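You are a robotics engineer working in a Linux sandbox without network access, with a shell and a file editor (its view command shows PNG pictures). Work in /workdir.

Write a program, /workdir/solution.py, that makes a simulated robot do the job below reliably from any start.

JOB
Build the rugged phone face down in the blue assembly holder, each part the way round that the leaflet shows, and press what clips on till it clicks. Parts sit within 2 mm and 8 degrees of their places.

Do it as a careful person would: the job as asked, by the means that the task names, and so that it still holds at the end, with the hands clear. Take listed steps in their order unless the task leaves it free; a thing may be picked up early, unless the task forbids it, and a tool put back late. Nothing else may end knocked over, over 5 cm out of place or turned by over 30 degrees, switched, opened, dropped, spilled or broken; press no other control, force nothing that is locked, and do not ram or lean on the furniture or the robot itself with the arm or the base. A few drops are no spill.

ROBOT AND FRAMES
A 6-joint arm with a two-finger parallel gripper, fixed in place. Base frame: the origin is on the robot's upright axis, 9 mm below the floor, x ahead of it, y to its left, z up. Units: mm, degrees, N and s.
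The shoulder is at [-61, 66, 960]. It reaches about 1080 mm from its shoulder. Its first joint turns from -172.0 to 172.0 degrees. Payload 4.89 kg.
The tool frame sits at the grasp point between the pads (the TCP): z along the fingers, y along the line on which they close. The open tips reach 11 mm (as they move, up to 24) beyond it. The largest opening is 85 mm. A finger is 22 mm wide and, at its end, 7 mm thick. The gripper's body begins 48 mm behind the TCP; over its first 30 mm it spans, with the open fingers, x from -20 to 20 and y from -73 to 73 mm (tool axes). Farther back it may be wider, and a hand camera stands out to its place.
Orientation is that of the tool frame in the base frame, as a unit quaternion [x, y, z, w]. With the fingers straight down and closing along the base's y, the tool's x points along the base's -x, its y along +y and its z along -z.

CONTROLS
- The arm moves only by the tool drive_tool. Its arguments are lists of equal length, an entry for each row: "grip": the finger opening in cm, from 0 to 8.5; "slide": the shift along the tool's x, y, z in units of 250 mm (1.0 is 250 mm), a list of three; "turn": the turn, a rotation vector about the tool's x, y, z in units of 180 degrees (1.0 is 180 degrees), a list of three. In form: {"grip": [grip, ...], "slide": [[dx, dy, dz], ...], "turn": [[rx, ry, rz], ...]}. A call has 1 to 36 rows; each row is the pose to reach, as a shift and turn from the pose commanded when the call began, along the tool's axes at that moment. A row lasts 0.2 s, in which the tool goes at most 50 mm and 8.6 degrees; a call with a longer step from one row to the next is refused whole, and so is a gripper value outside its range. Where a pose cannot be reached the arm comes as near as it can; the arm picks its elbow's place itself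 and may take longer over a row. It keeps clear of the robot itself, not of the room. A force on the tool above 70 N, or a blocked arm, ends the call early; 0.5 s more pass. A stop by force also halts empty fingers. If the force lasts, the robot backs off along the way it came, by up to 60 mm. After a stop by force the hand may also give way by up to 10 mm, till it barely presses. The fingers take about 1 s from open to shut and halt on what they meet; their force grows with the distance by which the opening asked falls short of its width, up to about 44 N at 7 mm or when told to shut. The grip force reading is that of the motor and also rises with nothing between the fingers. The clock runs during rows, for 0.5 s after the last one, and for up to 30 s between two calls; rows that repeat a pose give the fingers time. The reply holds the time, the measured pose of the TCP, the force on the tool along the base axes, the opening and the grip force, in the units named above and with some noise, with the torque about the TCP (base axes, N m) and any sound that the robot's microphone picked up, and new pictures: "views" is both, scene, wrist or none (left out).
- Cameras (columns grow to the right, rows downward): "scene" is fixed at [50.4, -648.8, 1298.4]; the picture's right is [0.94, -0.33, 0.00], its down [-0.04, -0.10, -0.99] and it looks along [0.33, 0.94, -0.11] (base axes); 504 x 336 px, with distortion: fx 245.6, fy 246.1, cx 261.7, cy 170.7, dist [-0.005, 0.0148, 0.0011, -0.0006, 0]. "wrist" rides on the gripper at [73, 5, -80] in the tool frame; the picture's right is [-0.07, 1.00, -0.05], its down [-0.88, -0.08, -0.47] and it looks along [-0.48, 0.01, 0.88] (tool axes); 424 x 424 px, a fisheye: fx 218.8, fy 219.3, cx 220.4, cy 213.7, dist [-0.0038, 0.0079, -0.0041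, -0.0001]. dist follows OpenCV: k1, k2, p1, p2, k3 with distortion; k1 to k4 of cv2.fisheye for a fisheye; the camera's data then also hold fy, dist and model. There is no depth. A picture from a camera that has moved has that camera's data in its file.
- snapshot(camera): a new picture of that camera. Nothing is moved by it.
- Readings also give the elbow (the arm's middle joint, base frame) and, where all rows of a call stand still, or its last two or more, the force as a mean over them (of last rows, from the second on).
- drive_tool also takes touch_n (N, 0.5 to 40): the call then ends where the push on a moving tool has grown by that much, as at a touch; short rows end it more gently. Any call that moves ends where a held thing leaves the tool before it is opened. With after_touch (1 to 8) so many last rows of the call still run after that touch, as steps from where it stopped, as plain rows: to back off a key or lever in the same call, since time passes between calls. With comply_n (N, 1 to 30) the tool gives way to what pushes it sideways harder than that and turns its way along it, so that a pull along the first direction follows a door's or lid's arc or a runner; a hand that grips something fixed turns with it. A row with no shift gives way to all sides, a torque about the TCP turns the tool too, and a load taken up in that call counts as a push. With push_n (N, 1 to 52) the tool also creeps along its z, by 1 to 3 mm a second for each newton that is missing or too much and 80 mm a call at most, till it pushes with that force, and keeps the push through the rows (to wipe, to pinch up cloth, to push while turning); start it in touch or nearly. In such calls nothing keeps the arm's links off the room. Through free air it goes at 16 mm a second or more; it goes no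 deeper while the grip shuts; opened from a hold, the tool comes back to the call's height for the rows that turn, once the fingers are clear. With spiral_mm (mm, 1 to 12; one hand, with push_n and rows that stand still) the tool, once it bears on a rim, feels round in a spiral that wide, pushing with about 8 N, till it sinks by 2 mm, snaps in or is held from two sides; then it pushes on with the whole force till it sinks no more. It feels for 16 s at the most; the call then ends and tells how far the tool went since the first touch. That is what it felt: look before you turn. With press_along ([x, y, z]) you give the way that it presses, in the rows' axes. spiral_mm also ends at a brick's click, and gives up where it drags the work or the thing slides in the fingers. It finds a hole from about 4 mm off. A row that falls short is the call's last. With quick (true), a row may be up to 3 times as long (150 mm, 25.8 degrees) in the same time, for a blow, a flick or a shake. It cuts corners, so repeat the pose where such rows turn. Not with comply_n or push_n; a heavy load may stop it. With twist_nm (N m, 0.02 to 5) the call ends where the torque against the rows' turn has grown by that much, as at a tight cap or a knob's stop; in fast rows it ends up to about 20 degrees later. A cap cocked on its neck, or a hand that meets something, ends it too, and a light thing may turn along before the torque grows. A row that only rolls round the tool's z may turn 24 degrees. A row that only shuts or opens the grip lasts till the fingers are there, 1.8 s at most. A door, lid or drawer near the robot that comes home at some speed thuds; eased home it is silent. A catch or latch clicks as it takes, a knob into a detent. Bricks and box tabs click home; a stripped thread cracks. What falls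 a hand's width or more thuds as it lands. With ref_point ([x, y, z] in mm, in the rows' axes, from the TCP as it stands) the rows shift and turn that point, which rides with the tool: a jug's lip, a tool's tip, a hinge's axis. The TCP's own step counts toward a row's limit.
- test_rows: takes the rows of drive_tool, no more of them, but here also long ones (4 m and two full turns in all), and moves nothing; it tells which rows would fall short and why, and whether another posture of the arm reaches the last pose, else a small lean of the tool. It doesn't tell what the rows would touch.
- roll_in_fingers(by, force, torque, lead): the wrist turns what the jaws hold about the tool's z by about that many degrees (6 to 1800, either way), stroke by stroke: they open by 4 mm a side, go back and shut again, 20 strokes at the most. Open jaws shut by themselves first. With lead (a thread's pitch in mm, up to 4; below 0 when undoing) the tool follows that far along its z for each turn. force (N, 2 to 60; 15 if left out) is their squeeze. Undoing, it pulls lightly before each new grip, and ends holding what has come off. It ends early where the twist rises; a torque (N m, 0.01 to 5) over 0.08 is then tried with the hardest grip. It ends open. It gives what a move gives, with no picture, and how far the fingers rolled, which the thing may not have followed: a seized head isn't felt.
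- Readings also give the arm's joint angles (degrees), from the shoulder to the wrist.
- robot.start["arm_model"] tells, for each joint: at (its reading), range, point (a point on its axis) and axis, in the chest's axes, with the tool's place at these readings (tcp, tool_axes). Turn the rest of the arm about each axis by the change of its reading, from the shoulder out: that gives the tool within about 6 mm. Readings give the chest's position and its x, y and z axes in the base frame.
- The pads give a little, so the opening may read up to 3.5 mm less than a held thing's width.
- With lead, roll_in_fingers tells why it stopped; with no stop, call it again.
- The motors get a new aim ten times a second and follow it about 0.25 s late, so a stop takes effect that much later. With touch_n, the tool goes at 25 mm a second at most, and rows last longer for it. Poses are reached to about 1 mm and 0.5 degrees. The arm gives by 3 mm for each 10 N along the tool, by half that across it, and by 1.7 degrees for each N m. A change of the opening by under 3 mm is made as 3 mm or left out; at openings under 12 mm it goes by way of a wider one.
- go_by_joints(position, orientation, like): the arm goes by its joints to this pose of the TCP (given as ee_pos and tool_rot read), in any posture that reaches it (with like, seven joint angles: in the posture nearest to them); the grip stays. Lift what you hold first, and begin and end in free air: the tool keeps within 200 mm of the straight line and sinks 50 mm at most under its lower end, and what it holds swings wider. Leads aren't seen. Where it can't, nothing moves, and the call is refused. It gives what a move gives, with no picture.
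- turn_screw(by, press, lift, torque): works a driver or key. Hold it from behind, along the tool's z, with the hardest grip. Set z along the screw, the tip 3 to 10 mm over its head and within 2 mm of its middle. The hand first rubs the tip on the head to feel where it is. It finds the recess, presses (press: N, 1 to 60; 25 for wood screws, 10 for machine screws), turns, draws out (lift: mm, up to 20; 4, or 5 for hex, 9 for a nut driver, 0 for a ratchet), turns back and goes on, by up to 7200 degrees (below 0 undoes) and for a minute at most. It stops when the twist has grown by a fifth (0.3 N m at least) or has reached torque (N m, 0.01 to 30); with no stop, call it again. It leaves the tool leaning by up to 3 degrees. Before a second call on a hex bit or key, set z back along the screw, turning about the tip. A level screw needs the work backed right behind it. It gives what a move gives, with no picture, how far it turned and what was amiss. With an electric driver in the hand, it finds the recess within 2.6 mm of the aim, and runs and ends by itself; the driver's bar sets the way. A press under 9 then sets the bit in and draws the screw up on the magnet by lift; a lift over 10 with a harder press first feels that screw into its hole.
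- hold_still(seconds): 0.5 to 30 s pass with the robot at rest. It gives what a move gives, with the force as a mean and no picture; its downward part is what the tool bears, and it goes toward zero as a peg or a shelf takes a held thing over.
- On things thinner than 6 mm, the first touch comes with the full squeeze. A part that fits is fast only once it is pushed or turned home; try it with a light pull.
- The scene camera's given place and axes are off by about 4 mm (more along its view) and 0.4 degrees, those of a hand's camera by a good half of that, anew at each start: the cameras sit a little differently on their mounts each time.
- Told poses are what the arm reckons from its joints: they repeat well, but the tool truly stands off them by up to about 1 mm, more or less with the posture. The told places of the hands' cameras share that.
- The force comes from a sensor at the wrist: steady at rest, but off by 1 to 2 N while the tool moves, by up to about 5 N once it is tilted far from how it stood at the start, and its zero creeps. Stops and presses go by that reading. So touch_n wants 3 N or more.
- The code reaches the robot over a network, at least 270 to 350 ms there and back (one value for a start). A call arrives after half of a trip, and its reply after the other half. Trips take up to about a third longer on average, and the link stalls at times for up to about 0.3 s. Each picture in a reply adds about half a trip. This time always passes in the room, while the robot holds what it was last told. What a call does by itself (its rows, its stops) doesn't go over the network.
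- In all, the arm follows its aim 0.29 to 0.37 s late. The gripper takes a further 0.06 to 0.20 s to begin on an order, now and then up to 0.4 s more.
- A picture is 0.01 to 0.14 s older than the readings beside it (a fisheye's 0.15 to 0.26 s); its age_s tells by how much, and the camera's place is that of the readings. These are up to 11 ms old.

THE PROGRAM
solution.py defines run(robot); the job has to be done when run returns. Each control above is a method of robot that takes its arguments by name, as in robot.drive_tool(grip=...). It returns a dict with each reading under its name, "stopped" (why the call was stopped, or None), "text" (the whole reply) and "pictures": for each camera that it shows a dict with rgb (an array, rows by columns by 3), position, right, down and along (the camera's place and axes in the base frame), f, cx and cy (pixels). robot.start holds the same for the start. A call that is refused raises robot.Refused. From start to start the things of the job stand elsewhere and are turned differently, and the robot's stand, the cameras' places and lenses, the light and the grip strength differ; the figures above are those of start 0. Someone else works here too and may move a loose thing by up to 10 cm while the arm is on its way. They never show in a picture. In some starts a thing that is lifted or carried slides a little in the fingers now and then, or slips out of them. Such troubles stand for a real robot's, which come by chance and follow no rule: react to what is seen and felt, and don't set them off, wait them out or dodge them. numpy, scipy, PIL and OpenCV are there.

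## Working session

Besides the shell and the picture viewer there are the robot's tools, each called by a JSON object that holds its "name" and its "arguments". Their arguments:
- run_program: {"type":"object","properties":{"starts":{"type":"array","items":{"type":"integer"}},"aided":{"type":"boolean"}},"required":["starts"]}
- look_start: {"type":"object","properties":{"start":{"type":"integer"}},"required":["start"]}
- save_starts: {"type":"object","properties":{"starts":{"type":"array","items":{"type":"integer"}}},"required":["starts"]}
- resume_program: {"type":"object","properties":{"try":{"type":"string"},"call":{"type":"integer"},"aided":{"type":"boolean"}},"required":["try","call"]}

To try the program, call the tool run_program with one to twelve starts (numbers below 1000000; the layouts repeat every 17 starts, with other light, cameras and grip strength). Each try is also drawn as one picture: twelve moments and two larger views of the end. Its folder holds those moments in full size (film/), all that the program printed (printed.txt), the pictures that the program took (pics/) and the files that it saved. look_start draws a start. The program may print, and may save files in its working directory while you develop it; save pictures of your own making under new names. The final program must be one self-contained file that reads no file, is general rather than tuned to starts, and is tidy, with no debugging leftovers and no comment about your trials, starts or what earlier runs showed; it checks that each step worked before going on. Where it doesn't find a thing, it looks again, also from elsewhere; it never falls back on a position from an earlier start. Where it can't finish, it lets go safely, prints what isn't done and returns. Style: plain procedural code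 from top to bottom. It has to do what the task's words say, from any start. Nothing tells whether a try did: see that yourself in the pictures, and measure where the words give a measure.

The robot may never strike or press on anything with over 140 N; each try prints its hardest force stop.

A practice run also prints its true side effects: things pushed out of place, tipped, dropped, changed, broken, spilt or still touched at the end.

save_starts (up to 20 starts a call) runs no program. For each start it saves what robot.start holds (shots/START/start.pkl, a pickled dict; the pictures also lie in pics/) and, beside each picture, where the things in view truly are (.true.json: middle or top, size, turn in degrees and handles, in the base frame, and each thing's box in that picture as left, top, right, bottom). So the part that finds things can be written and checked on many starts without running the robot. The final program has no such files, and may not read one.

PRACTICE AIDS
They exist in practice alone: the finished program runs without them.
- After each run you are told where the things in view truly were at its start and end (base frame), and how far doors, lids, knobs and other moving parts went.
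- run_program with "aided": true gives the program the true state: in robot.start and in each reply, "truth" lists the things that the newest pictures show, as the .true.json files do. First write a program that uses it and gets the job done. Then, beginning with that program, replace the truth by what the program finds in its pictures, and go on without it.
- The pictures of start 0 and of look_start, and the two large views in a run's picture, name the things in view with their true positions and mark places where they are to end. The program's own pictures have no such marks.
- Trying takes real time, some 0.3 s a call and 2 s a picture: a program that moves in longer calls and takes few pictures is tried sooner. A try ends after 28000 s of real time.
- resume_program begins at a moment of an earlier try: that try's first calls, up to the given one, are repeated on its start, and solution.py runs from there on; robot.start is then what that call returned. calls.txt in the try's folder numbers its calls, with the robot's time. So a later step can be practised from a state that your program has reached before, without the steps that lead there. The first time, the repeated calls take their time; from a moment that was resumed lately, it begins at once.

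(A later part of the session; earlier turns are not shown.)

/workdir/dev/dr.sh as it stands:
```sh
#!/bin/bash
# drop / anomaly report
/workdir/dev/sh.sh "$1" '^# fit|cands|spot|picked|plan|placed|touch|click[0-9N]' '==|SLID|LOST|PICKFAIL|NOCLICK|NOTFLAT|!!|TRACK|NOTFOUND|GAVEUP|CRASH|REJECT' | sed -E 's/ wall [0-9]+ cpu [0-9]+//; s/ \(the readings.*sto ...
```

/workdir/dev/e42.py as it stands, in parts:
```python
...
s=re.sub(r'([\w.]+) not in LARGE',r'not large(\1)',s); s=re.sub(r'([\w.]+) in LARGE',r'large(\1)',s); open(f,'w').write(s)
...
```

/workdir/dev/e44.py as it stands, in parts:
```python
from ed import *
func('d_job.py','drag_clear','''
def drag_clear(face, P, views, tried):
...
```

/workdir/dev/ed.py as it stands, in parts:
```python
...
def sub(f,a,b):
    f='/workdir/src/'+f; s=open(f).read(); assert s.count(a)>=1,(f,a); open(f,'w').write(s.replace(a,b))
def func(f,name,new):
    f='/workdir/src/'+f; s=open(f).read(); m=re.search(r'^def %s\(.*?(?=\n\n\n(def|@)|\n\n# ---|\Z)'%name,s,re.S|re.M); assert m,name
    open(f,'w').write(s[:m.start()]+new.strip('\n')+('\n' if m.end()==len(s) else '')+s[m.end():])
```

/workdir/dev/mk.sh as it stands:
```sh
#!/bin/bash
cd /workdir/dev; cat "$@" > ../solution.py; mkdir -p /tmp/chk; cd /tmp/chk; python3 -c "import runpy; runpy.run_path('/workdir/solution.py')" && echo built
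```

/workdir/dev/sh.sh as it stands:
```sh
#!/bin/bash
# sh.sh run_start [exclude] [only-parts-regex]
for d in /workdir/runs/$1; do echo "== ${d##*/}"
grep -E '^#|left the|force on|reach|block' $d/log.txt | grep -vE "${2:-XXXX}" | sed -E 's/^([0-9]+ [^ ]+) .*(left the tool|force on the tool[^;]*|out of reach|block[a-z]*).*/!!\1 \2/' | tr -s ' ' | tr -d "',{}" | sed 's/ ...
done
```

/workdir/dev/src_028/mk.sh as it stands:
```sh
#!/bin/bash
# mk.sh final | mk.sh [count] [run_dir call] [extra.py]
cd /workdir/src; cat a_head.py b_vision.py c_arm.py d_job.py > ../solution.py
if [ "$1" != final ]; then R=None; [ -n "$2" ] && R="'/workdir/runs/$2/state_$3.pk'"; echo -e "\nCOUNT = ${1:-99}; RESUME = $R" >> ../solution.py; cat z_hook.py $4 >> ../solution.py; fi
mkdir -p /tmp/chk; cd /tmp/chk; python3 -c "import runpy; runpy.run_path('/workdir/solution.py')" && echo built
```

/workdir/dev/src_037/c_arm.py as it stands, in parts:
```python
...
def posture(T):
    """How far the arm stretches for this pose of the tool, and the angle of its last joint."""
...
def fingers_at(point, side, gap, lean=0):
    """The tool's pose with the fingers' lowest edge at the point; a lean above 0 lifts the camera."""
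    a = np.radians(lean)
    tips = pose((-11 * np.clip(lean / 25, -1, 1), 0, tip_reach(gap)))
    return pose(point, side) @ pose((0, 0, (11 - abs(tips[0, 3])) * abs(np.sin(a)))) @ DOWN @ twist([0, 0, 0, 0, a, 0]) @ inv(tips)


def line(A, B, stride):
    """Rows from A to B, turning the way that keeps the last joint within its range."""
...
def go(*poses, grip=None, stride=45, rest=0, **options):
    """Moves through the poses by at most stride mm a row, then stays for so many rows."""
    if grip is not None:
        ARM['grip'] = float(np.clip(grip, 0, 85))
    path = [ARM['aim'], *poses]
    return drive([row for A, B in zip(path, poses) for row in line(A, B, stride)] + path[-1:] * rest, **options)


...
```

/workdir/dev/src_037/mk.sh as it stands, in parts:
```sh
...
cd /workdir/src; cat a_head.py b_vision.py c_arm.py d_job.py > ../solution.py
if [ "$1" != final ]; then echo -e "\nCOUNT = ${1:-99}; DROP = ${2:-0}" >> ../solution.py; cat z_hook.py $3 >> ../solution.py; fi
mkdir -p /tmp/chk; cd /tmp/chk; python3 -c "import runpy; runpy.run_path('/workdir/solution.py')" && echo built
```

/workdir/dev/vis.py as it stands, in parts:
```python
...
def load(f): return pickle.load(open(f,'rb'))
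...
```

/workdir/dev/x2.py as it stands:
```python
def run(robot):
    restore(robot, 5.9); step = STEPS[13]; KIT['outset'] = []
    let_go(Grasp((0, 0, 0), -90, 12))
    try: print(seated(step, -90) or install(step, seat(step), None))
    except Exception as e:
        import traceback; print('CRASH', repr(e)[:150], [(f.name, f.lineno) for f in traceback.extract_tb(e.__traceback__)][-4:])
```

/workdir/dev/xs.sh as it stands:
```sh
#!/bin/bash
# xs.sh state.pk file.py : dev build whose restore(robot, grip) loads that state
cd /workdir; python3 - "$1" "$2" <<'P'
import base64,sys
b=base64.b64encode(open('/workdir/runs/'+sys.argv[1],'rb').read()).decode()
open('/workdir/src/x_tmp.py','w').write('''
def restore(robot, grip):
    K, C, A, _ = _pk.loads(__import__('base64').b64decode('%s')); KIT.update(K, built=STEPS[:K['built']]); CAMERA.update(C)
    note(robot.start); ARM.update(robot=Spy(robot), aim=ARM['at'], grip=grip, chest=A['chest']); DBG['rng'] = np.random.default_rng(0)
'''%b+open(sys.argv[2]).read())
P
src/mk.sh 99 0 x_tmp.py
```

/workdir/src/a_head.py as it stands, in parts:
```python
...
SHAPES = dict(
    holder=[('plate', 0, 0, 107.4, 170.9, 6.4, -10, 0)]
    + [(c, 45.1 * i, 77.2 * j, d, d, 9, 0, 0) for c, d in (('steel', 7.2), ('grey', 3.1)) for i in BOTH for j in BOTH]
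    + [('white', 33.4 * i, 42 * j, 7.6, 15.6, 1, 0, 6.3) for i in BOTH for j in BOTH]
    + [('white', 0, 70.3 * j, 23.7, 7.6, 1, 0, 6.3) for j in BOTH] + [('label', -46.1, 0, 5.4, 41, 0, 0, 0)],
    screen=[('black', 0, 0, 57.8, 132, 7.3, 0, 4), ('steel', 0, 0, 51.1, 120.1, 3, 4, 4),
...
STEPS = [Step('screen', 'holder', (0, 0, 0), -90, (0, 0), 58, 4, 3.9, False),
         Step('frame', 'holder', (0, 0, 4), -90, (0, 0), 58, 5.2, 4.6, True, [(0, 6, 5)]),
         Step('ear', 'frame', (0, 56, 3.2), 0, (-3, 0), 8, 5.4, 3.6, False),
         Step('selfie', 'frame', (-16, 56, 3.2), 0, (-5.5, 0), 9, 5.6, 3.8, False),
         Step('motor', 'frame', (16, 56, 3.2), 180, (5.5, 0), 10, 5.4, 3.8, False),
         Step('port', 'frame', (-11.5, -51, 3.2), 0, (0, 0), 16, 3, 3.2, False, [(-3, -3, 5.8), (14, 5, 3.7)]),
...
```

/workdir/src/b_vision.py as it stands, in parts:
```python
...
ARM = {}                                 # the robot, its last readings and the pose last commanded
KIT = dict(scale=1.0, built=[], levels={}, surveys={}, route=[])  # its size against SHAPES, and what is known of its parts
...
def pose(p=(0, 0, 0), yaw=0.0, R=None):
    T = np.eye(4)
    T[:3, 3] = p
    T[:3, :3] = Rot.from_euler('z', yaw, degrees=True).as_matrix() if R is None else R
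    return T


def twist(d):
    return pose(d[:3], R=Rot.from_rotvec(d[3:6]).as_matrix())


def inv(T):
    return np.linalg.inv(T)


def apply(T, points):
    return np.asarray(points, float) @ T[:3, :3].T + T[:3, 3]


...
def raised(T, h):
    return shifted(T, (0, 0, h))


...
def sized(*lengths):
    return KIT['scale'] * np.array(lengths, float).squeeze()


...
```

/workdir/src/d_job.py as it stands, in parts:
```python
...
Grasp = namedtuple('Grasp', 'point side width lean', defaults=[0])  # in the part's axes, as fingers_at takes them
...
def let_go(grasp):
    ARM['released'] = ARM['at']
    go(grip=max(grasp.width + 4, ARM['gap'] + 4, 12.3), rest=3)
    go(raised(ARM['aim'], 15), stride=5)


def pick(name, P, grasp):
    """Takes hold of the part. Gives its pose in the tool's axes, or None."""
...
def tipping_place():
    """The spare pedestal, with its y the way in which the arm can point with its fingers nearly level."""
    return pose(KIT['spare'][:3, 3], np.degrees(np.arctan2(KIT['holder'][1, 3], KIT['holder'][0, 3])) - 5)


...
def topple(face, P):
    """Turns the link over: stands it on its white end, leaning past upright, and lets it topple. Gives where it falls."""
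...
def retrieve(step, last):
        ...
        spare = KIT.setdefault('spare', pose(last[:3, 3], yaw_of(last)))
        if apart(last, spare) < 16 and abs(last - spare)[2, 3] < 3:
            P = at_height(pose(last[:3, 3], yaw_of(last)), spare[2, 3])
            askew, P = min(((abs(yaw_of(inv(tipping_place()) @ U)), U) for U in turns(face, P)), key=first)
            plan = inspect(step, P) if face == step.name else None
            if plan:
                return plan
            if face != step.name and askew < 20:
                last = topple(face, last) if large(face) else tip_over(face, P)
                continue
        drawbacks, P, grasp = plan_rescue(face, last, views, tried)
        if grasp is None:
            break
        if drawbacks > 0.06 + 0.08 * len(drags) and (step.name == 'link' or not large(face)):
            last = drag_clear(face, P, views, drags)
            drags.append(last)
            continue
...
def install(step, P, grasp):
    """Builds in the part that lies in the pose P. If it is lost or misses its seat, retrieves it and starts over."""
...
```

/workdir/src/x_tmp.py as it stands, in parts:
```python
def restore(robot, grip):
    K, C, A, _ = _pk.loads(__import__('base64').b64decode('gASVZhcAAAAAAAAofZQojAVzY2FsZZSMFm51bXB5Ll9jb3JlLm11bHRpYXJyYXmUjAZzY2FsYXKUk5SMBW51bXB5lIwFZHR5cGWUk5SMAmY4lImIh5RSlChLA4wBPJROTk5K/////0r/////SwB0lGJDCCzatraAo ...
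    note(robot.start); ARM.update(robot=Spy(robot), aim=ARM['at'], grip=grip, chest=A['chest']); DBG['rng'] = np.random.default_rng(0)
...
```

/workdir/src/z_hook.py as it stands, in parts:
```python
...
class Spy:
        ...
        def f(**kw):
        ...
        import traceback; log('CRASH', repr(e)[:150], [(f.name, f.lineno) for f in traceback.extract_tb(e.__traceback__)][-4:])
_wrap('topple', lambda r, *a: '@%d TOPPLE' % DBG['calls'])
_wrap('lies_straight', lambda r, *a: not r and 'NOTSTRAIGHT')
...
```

View /workdir/pics/a.png

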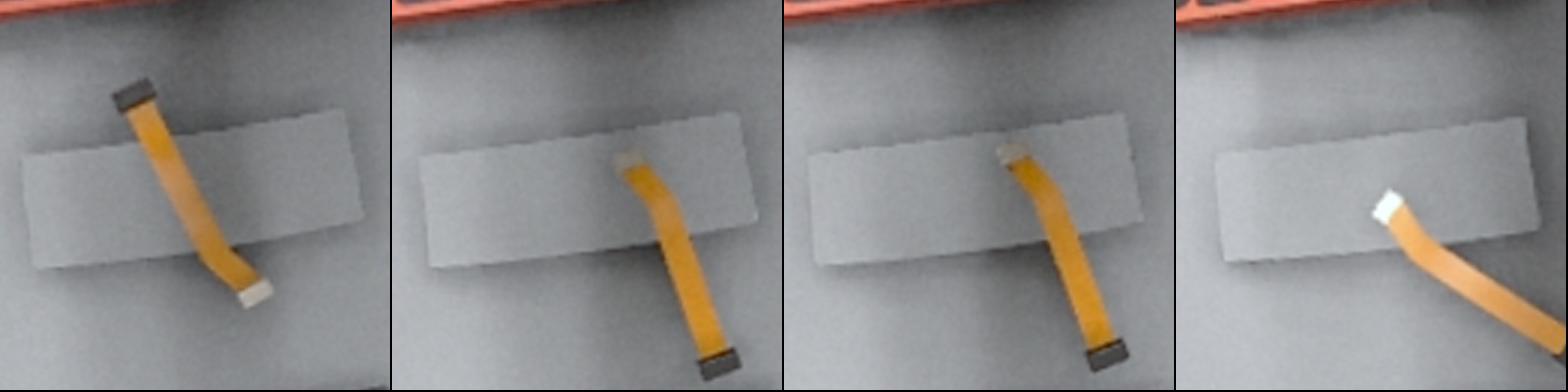

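```bash
cd /workdir/dev; cat > e45.py <<'E'
from ed import *
func('d_job.py','topple','''
def lay_over(face, P):
    """Stands the link on its white end, leaning past upright, and lays it on over as its plug pivots in the fingers."""
    x, y, width = sized(*SHAPES[face][0][1:4])
    grasp, pivot, place = Grasp((x, y + 5, 0), 90, width, 62), pose((x, y, 4)), pose(KIT['spare'][:3, 3], 90)
    held = pick(face, P, grasp)
    if held is not None:
        arc = [place @ twist([0, -30, 2, -2.05 - a, 0, 0]) @ pose(sized(0, -34, -2))
               @ pivot @ twist([0, 0, 0, 2 * a, 0, 0]) @ inv(held @ pivot) for a in np.linspace(0, 0.97, 20)]
        go(raised(ARM['aim'], 70), raised(arc[0], 25))
        go(*arc, stride=4)
        let_go(grasp)
    return place
''')
sub('d_job.py','topple(face, last)','lay_over(face, last)')
sub('z_hook.py',"'topple'","'lay_over'")
E
python3 e45.py; cd ..; cat > dev/x3.py <<'E'
def run(robot):
    restore(robot, 16); step = STEPS[13]; KIT['outset'] = []
    try: print(install(step, KIT['spare'], None))
    except Exception as e:
        import traceback; print('CRASH', repr(e)[:150], [(f.name, f.lineno) for f in traceback.extract_tb(e.__traceback__)][-4:])
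E
dev/xs.sh 037_start208/state_468.pk dev/x2.py; cd dev; python3 - <<'E'
from new import *
# check the path between pick and the arc's start for all layouts: lowest camera / link point, reach
for d in sorted(glob.glob('/workdir/runs/03[467]_*')):
    K=vis.load(sorted(glob.glob(d+'/state_*.pk'),key=lambda s:int(s.split('_')[-1][:-3]))[3])[0]; KIT.update(K); ARM['chest']=np.array([0,0,960.])
    face='link upside down'; x,y,width=sized(*SHAPES[face][0][1:4]); G=fingers_at((x,y+5,0),90,width,62); held=inv(G); pivot=pose((x,y,4)); pl=pose(KIT['spare'][:3,3],90)
    arc=[pl @ twist([0, -30, 2, -2.05 - a, 0, 0]) @ pose(sized(0, -34, -2)) @ pivot @ twist([0, 0, 0, 2 * a, 0, 0]) @ inv(held @ pivot) for a in np.linspace(0, 0.97, 20)]
    path=line(raised(tipping_place()@G,82),raised(arc[0],25),45); z=pl[2,3]
    r=np.array([posture(T) for T in path+arc])
    if d[-1] in '05': print(d[-8:],'stretch %.0f roll %.0f..%.0f'%(r[:,0].max(),r[:,1].min(),r[:,1].max()),'cam %.0f'%min(apply(T,(73,5,-80))[2]-z for T in path+arc),'tail %.0f'%min(apply(T@held,(0,36,0))[2]-z for T in path),'tip %.0f'%min(apply(arc[-1],[(11,0,24.4),(-11,0,24.4)])[:,2]-z))
E
```

```text
built
4_start0 stretch 681 roll 44..90 cam 48 tail 23 tip 2
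_start10 stretch 655 roll 20..86 cam 47 tail 25 tip 2
_start15 stretch 648 roll 40..87 cam 44 tail 22 tip 1
4_start5 stretch 702 roll 41..87 cam 45 tail 21 tip 1
start110 stretch 608 roll 24..84 cam 48 tail 24 tip 2
start115 stretch 688 roll 39..87 cam 45 tail 22 tip 1
start200 stretch 688 roll 39..87 cam 44 tail 22 tip 1
start205 stretch 731 roll 42..87 cam 47 tail 22 tip 2
start210 stretch 581 roll 44..87 cam 44 tail 21 tip 1
```

{"name": "resume_program", "arguments": {"try": "037_start208", "call": 488, "aided": true}}

```text
start 208: the program ran to its end; ended at 1646 s after 254 calls; force stops 0; side effects: none; picture: runs/045_start208/film.png
truly, at the start (base frame, mm): touch screen module middle [561.0, 670.0, 746.0], turned -86.0 degrees; logic board middle [692.0, 679.0, 745.0], turned 105.0 degrees; green port board middle [619.0, 246.0, 748.0], turned 89.0 degrees; rugged phone battery middle [701.0, 593.0, 747.0], turned -86.0 degrees; metal mid frame middle [566.0, 584.0, 746.0], turned -86.0 degrees; orange link strip middle [707.0, 508.0, 746.0], turned -86.0 degrees; orange back shell middle [571.0, 499.0, 749.0], turned -86.0 degrees; black lens guard middle [608.0, 165.0, 747.0], turned -98.0 degrees; black column foot middle [570.0, -172.0, 754.0], turned -89.0 degrees; square microscope column middle [639.0, -64.0, 755.0], turned -89.0 degrees; white focus mount middle [689.0, -170.0, 762.0], turned -89.0 degrees; stand parts board middle [690.0, -135.0, 738.0], turned -89.0 degrees
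truly, at the end (base frame, mm): touch screen module middle [703.0, 359.0, 743.0], turned -89.0 degrees; ear speaker middle [758.0, 359.0, 751.0], turned 91.0 degrees; ringer speaker middle [653.0, 344.0, 751.0], turned 91.0 degrees; green port board middle [653.0, 369.0, 751.0], turned -89.0 degrees; rugged phone battery middle [690.0, 358.0, 751.0], turned -89.0 degrees; metal mid frame middle [703.0, 359.0, 747.0], turned -89.0 degrees; orange back shell middle [571.0, 499.0, 749.0], turned -86.0 degrees; black lens guard middle [608.0, 165.0, 747.0], turned -98.0 degrees; black rubber bumper middle [569.0, 250.0, 748.0], turned -98.0 degrees; black rubber bumper middle [561.0, 198.0, 748.0], turned -98.0 degrees; black rubber bumper middle [554.0, 147.0, 748.0], turned -98.0 degrees; black rubber bumper middle [672.0, 235.0, 748.0], turned -84.0 degrees; module board middle [633.0, 161.0, 738.0], turned -98.0 degrees; phone parts board middle [620.0, 588.0, 741.0], turned -86.0 degrees; leaflet middle [953.0, 324.0, 856.0], turned -95.0 degrees; square microscope column middle [639.0, -64.0, 755.0], turned -89.0 degrees
True
```

```bash
cd /workdir/dev; ./dr.sh '045*' 1800 | cut -c150-
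```

```text
57; @112 TRACK down(-1 -6 12) t5/172 err2; Rs90 2 -25 c0.41; @117 DRAG; U.61; sz d0.65; @127 TRACK down(1 -24 12) t26/170 err1; Rs90 2 -25 c0.29; @132 DRAG; U.67; sz d0.73; @142 TRACK down(8 -48 1) t27/157 err0; Rs90 2 -33 c0.15; @152 ASIDE; U.61; sz d0.75; @162 TRACK down(-136 227 2) t11/175 err2; @171 TOPPLE; U.00; sz d0.00; U.78; sz d0.63; @201 TRACK link(-184 228 -2) t8/4 err1; Rs90 2 33 c0.13; @210 ASIDE; U.84; sz d0.67; @220 TRACK link(-136 225 2) t3/3 err1; link(-.02 .42 0 y0.4); END
```

```bash
cd /workdir && wc -l src/* && cat src/mk.sh
```

```text
  124 src/a_head.py
  391 src/b_vision.py
  136 src/c_arm.py
  694 src/d_job.py
    5 src/mk.sh
   12 src/x_link.py
   12 src/x_link2.py
   10 src/x_tmp.py
  117 src/z_hook.py
 1501 total
#!/bin/bash
# mk.sh final | mk.sh [count] [drop probability] [extra.py]
cd /workdir/src; cat a_head.py b_vision.py c_arm.py d_job.py > ../solution.py
if [ "$1" != final ]; then echo -e "\nCOUNT = ${1:-99}; DROP = ${2:-0}" >> ../solution.py; cat z_hook.py $3 >> ../solution.py; fi
mkdir -p /tmp/chk; cd /tmp/chk; python3 -c "import runpy; runpy.run_path('/workdir/solution.py')" && echo built
```

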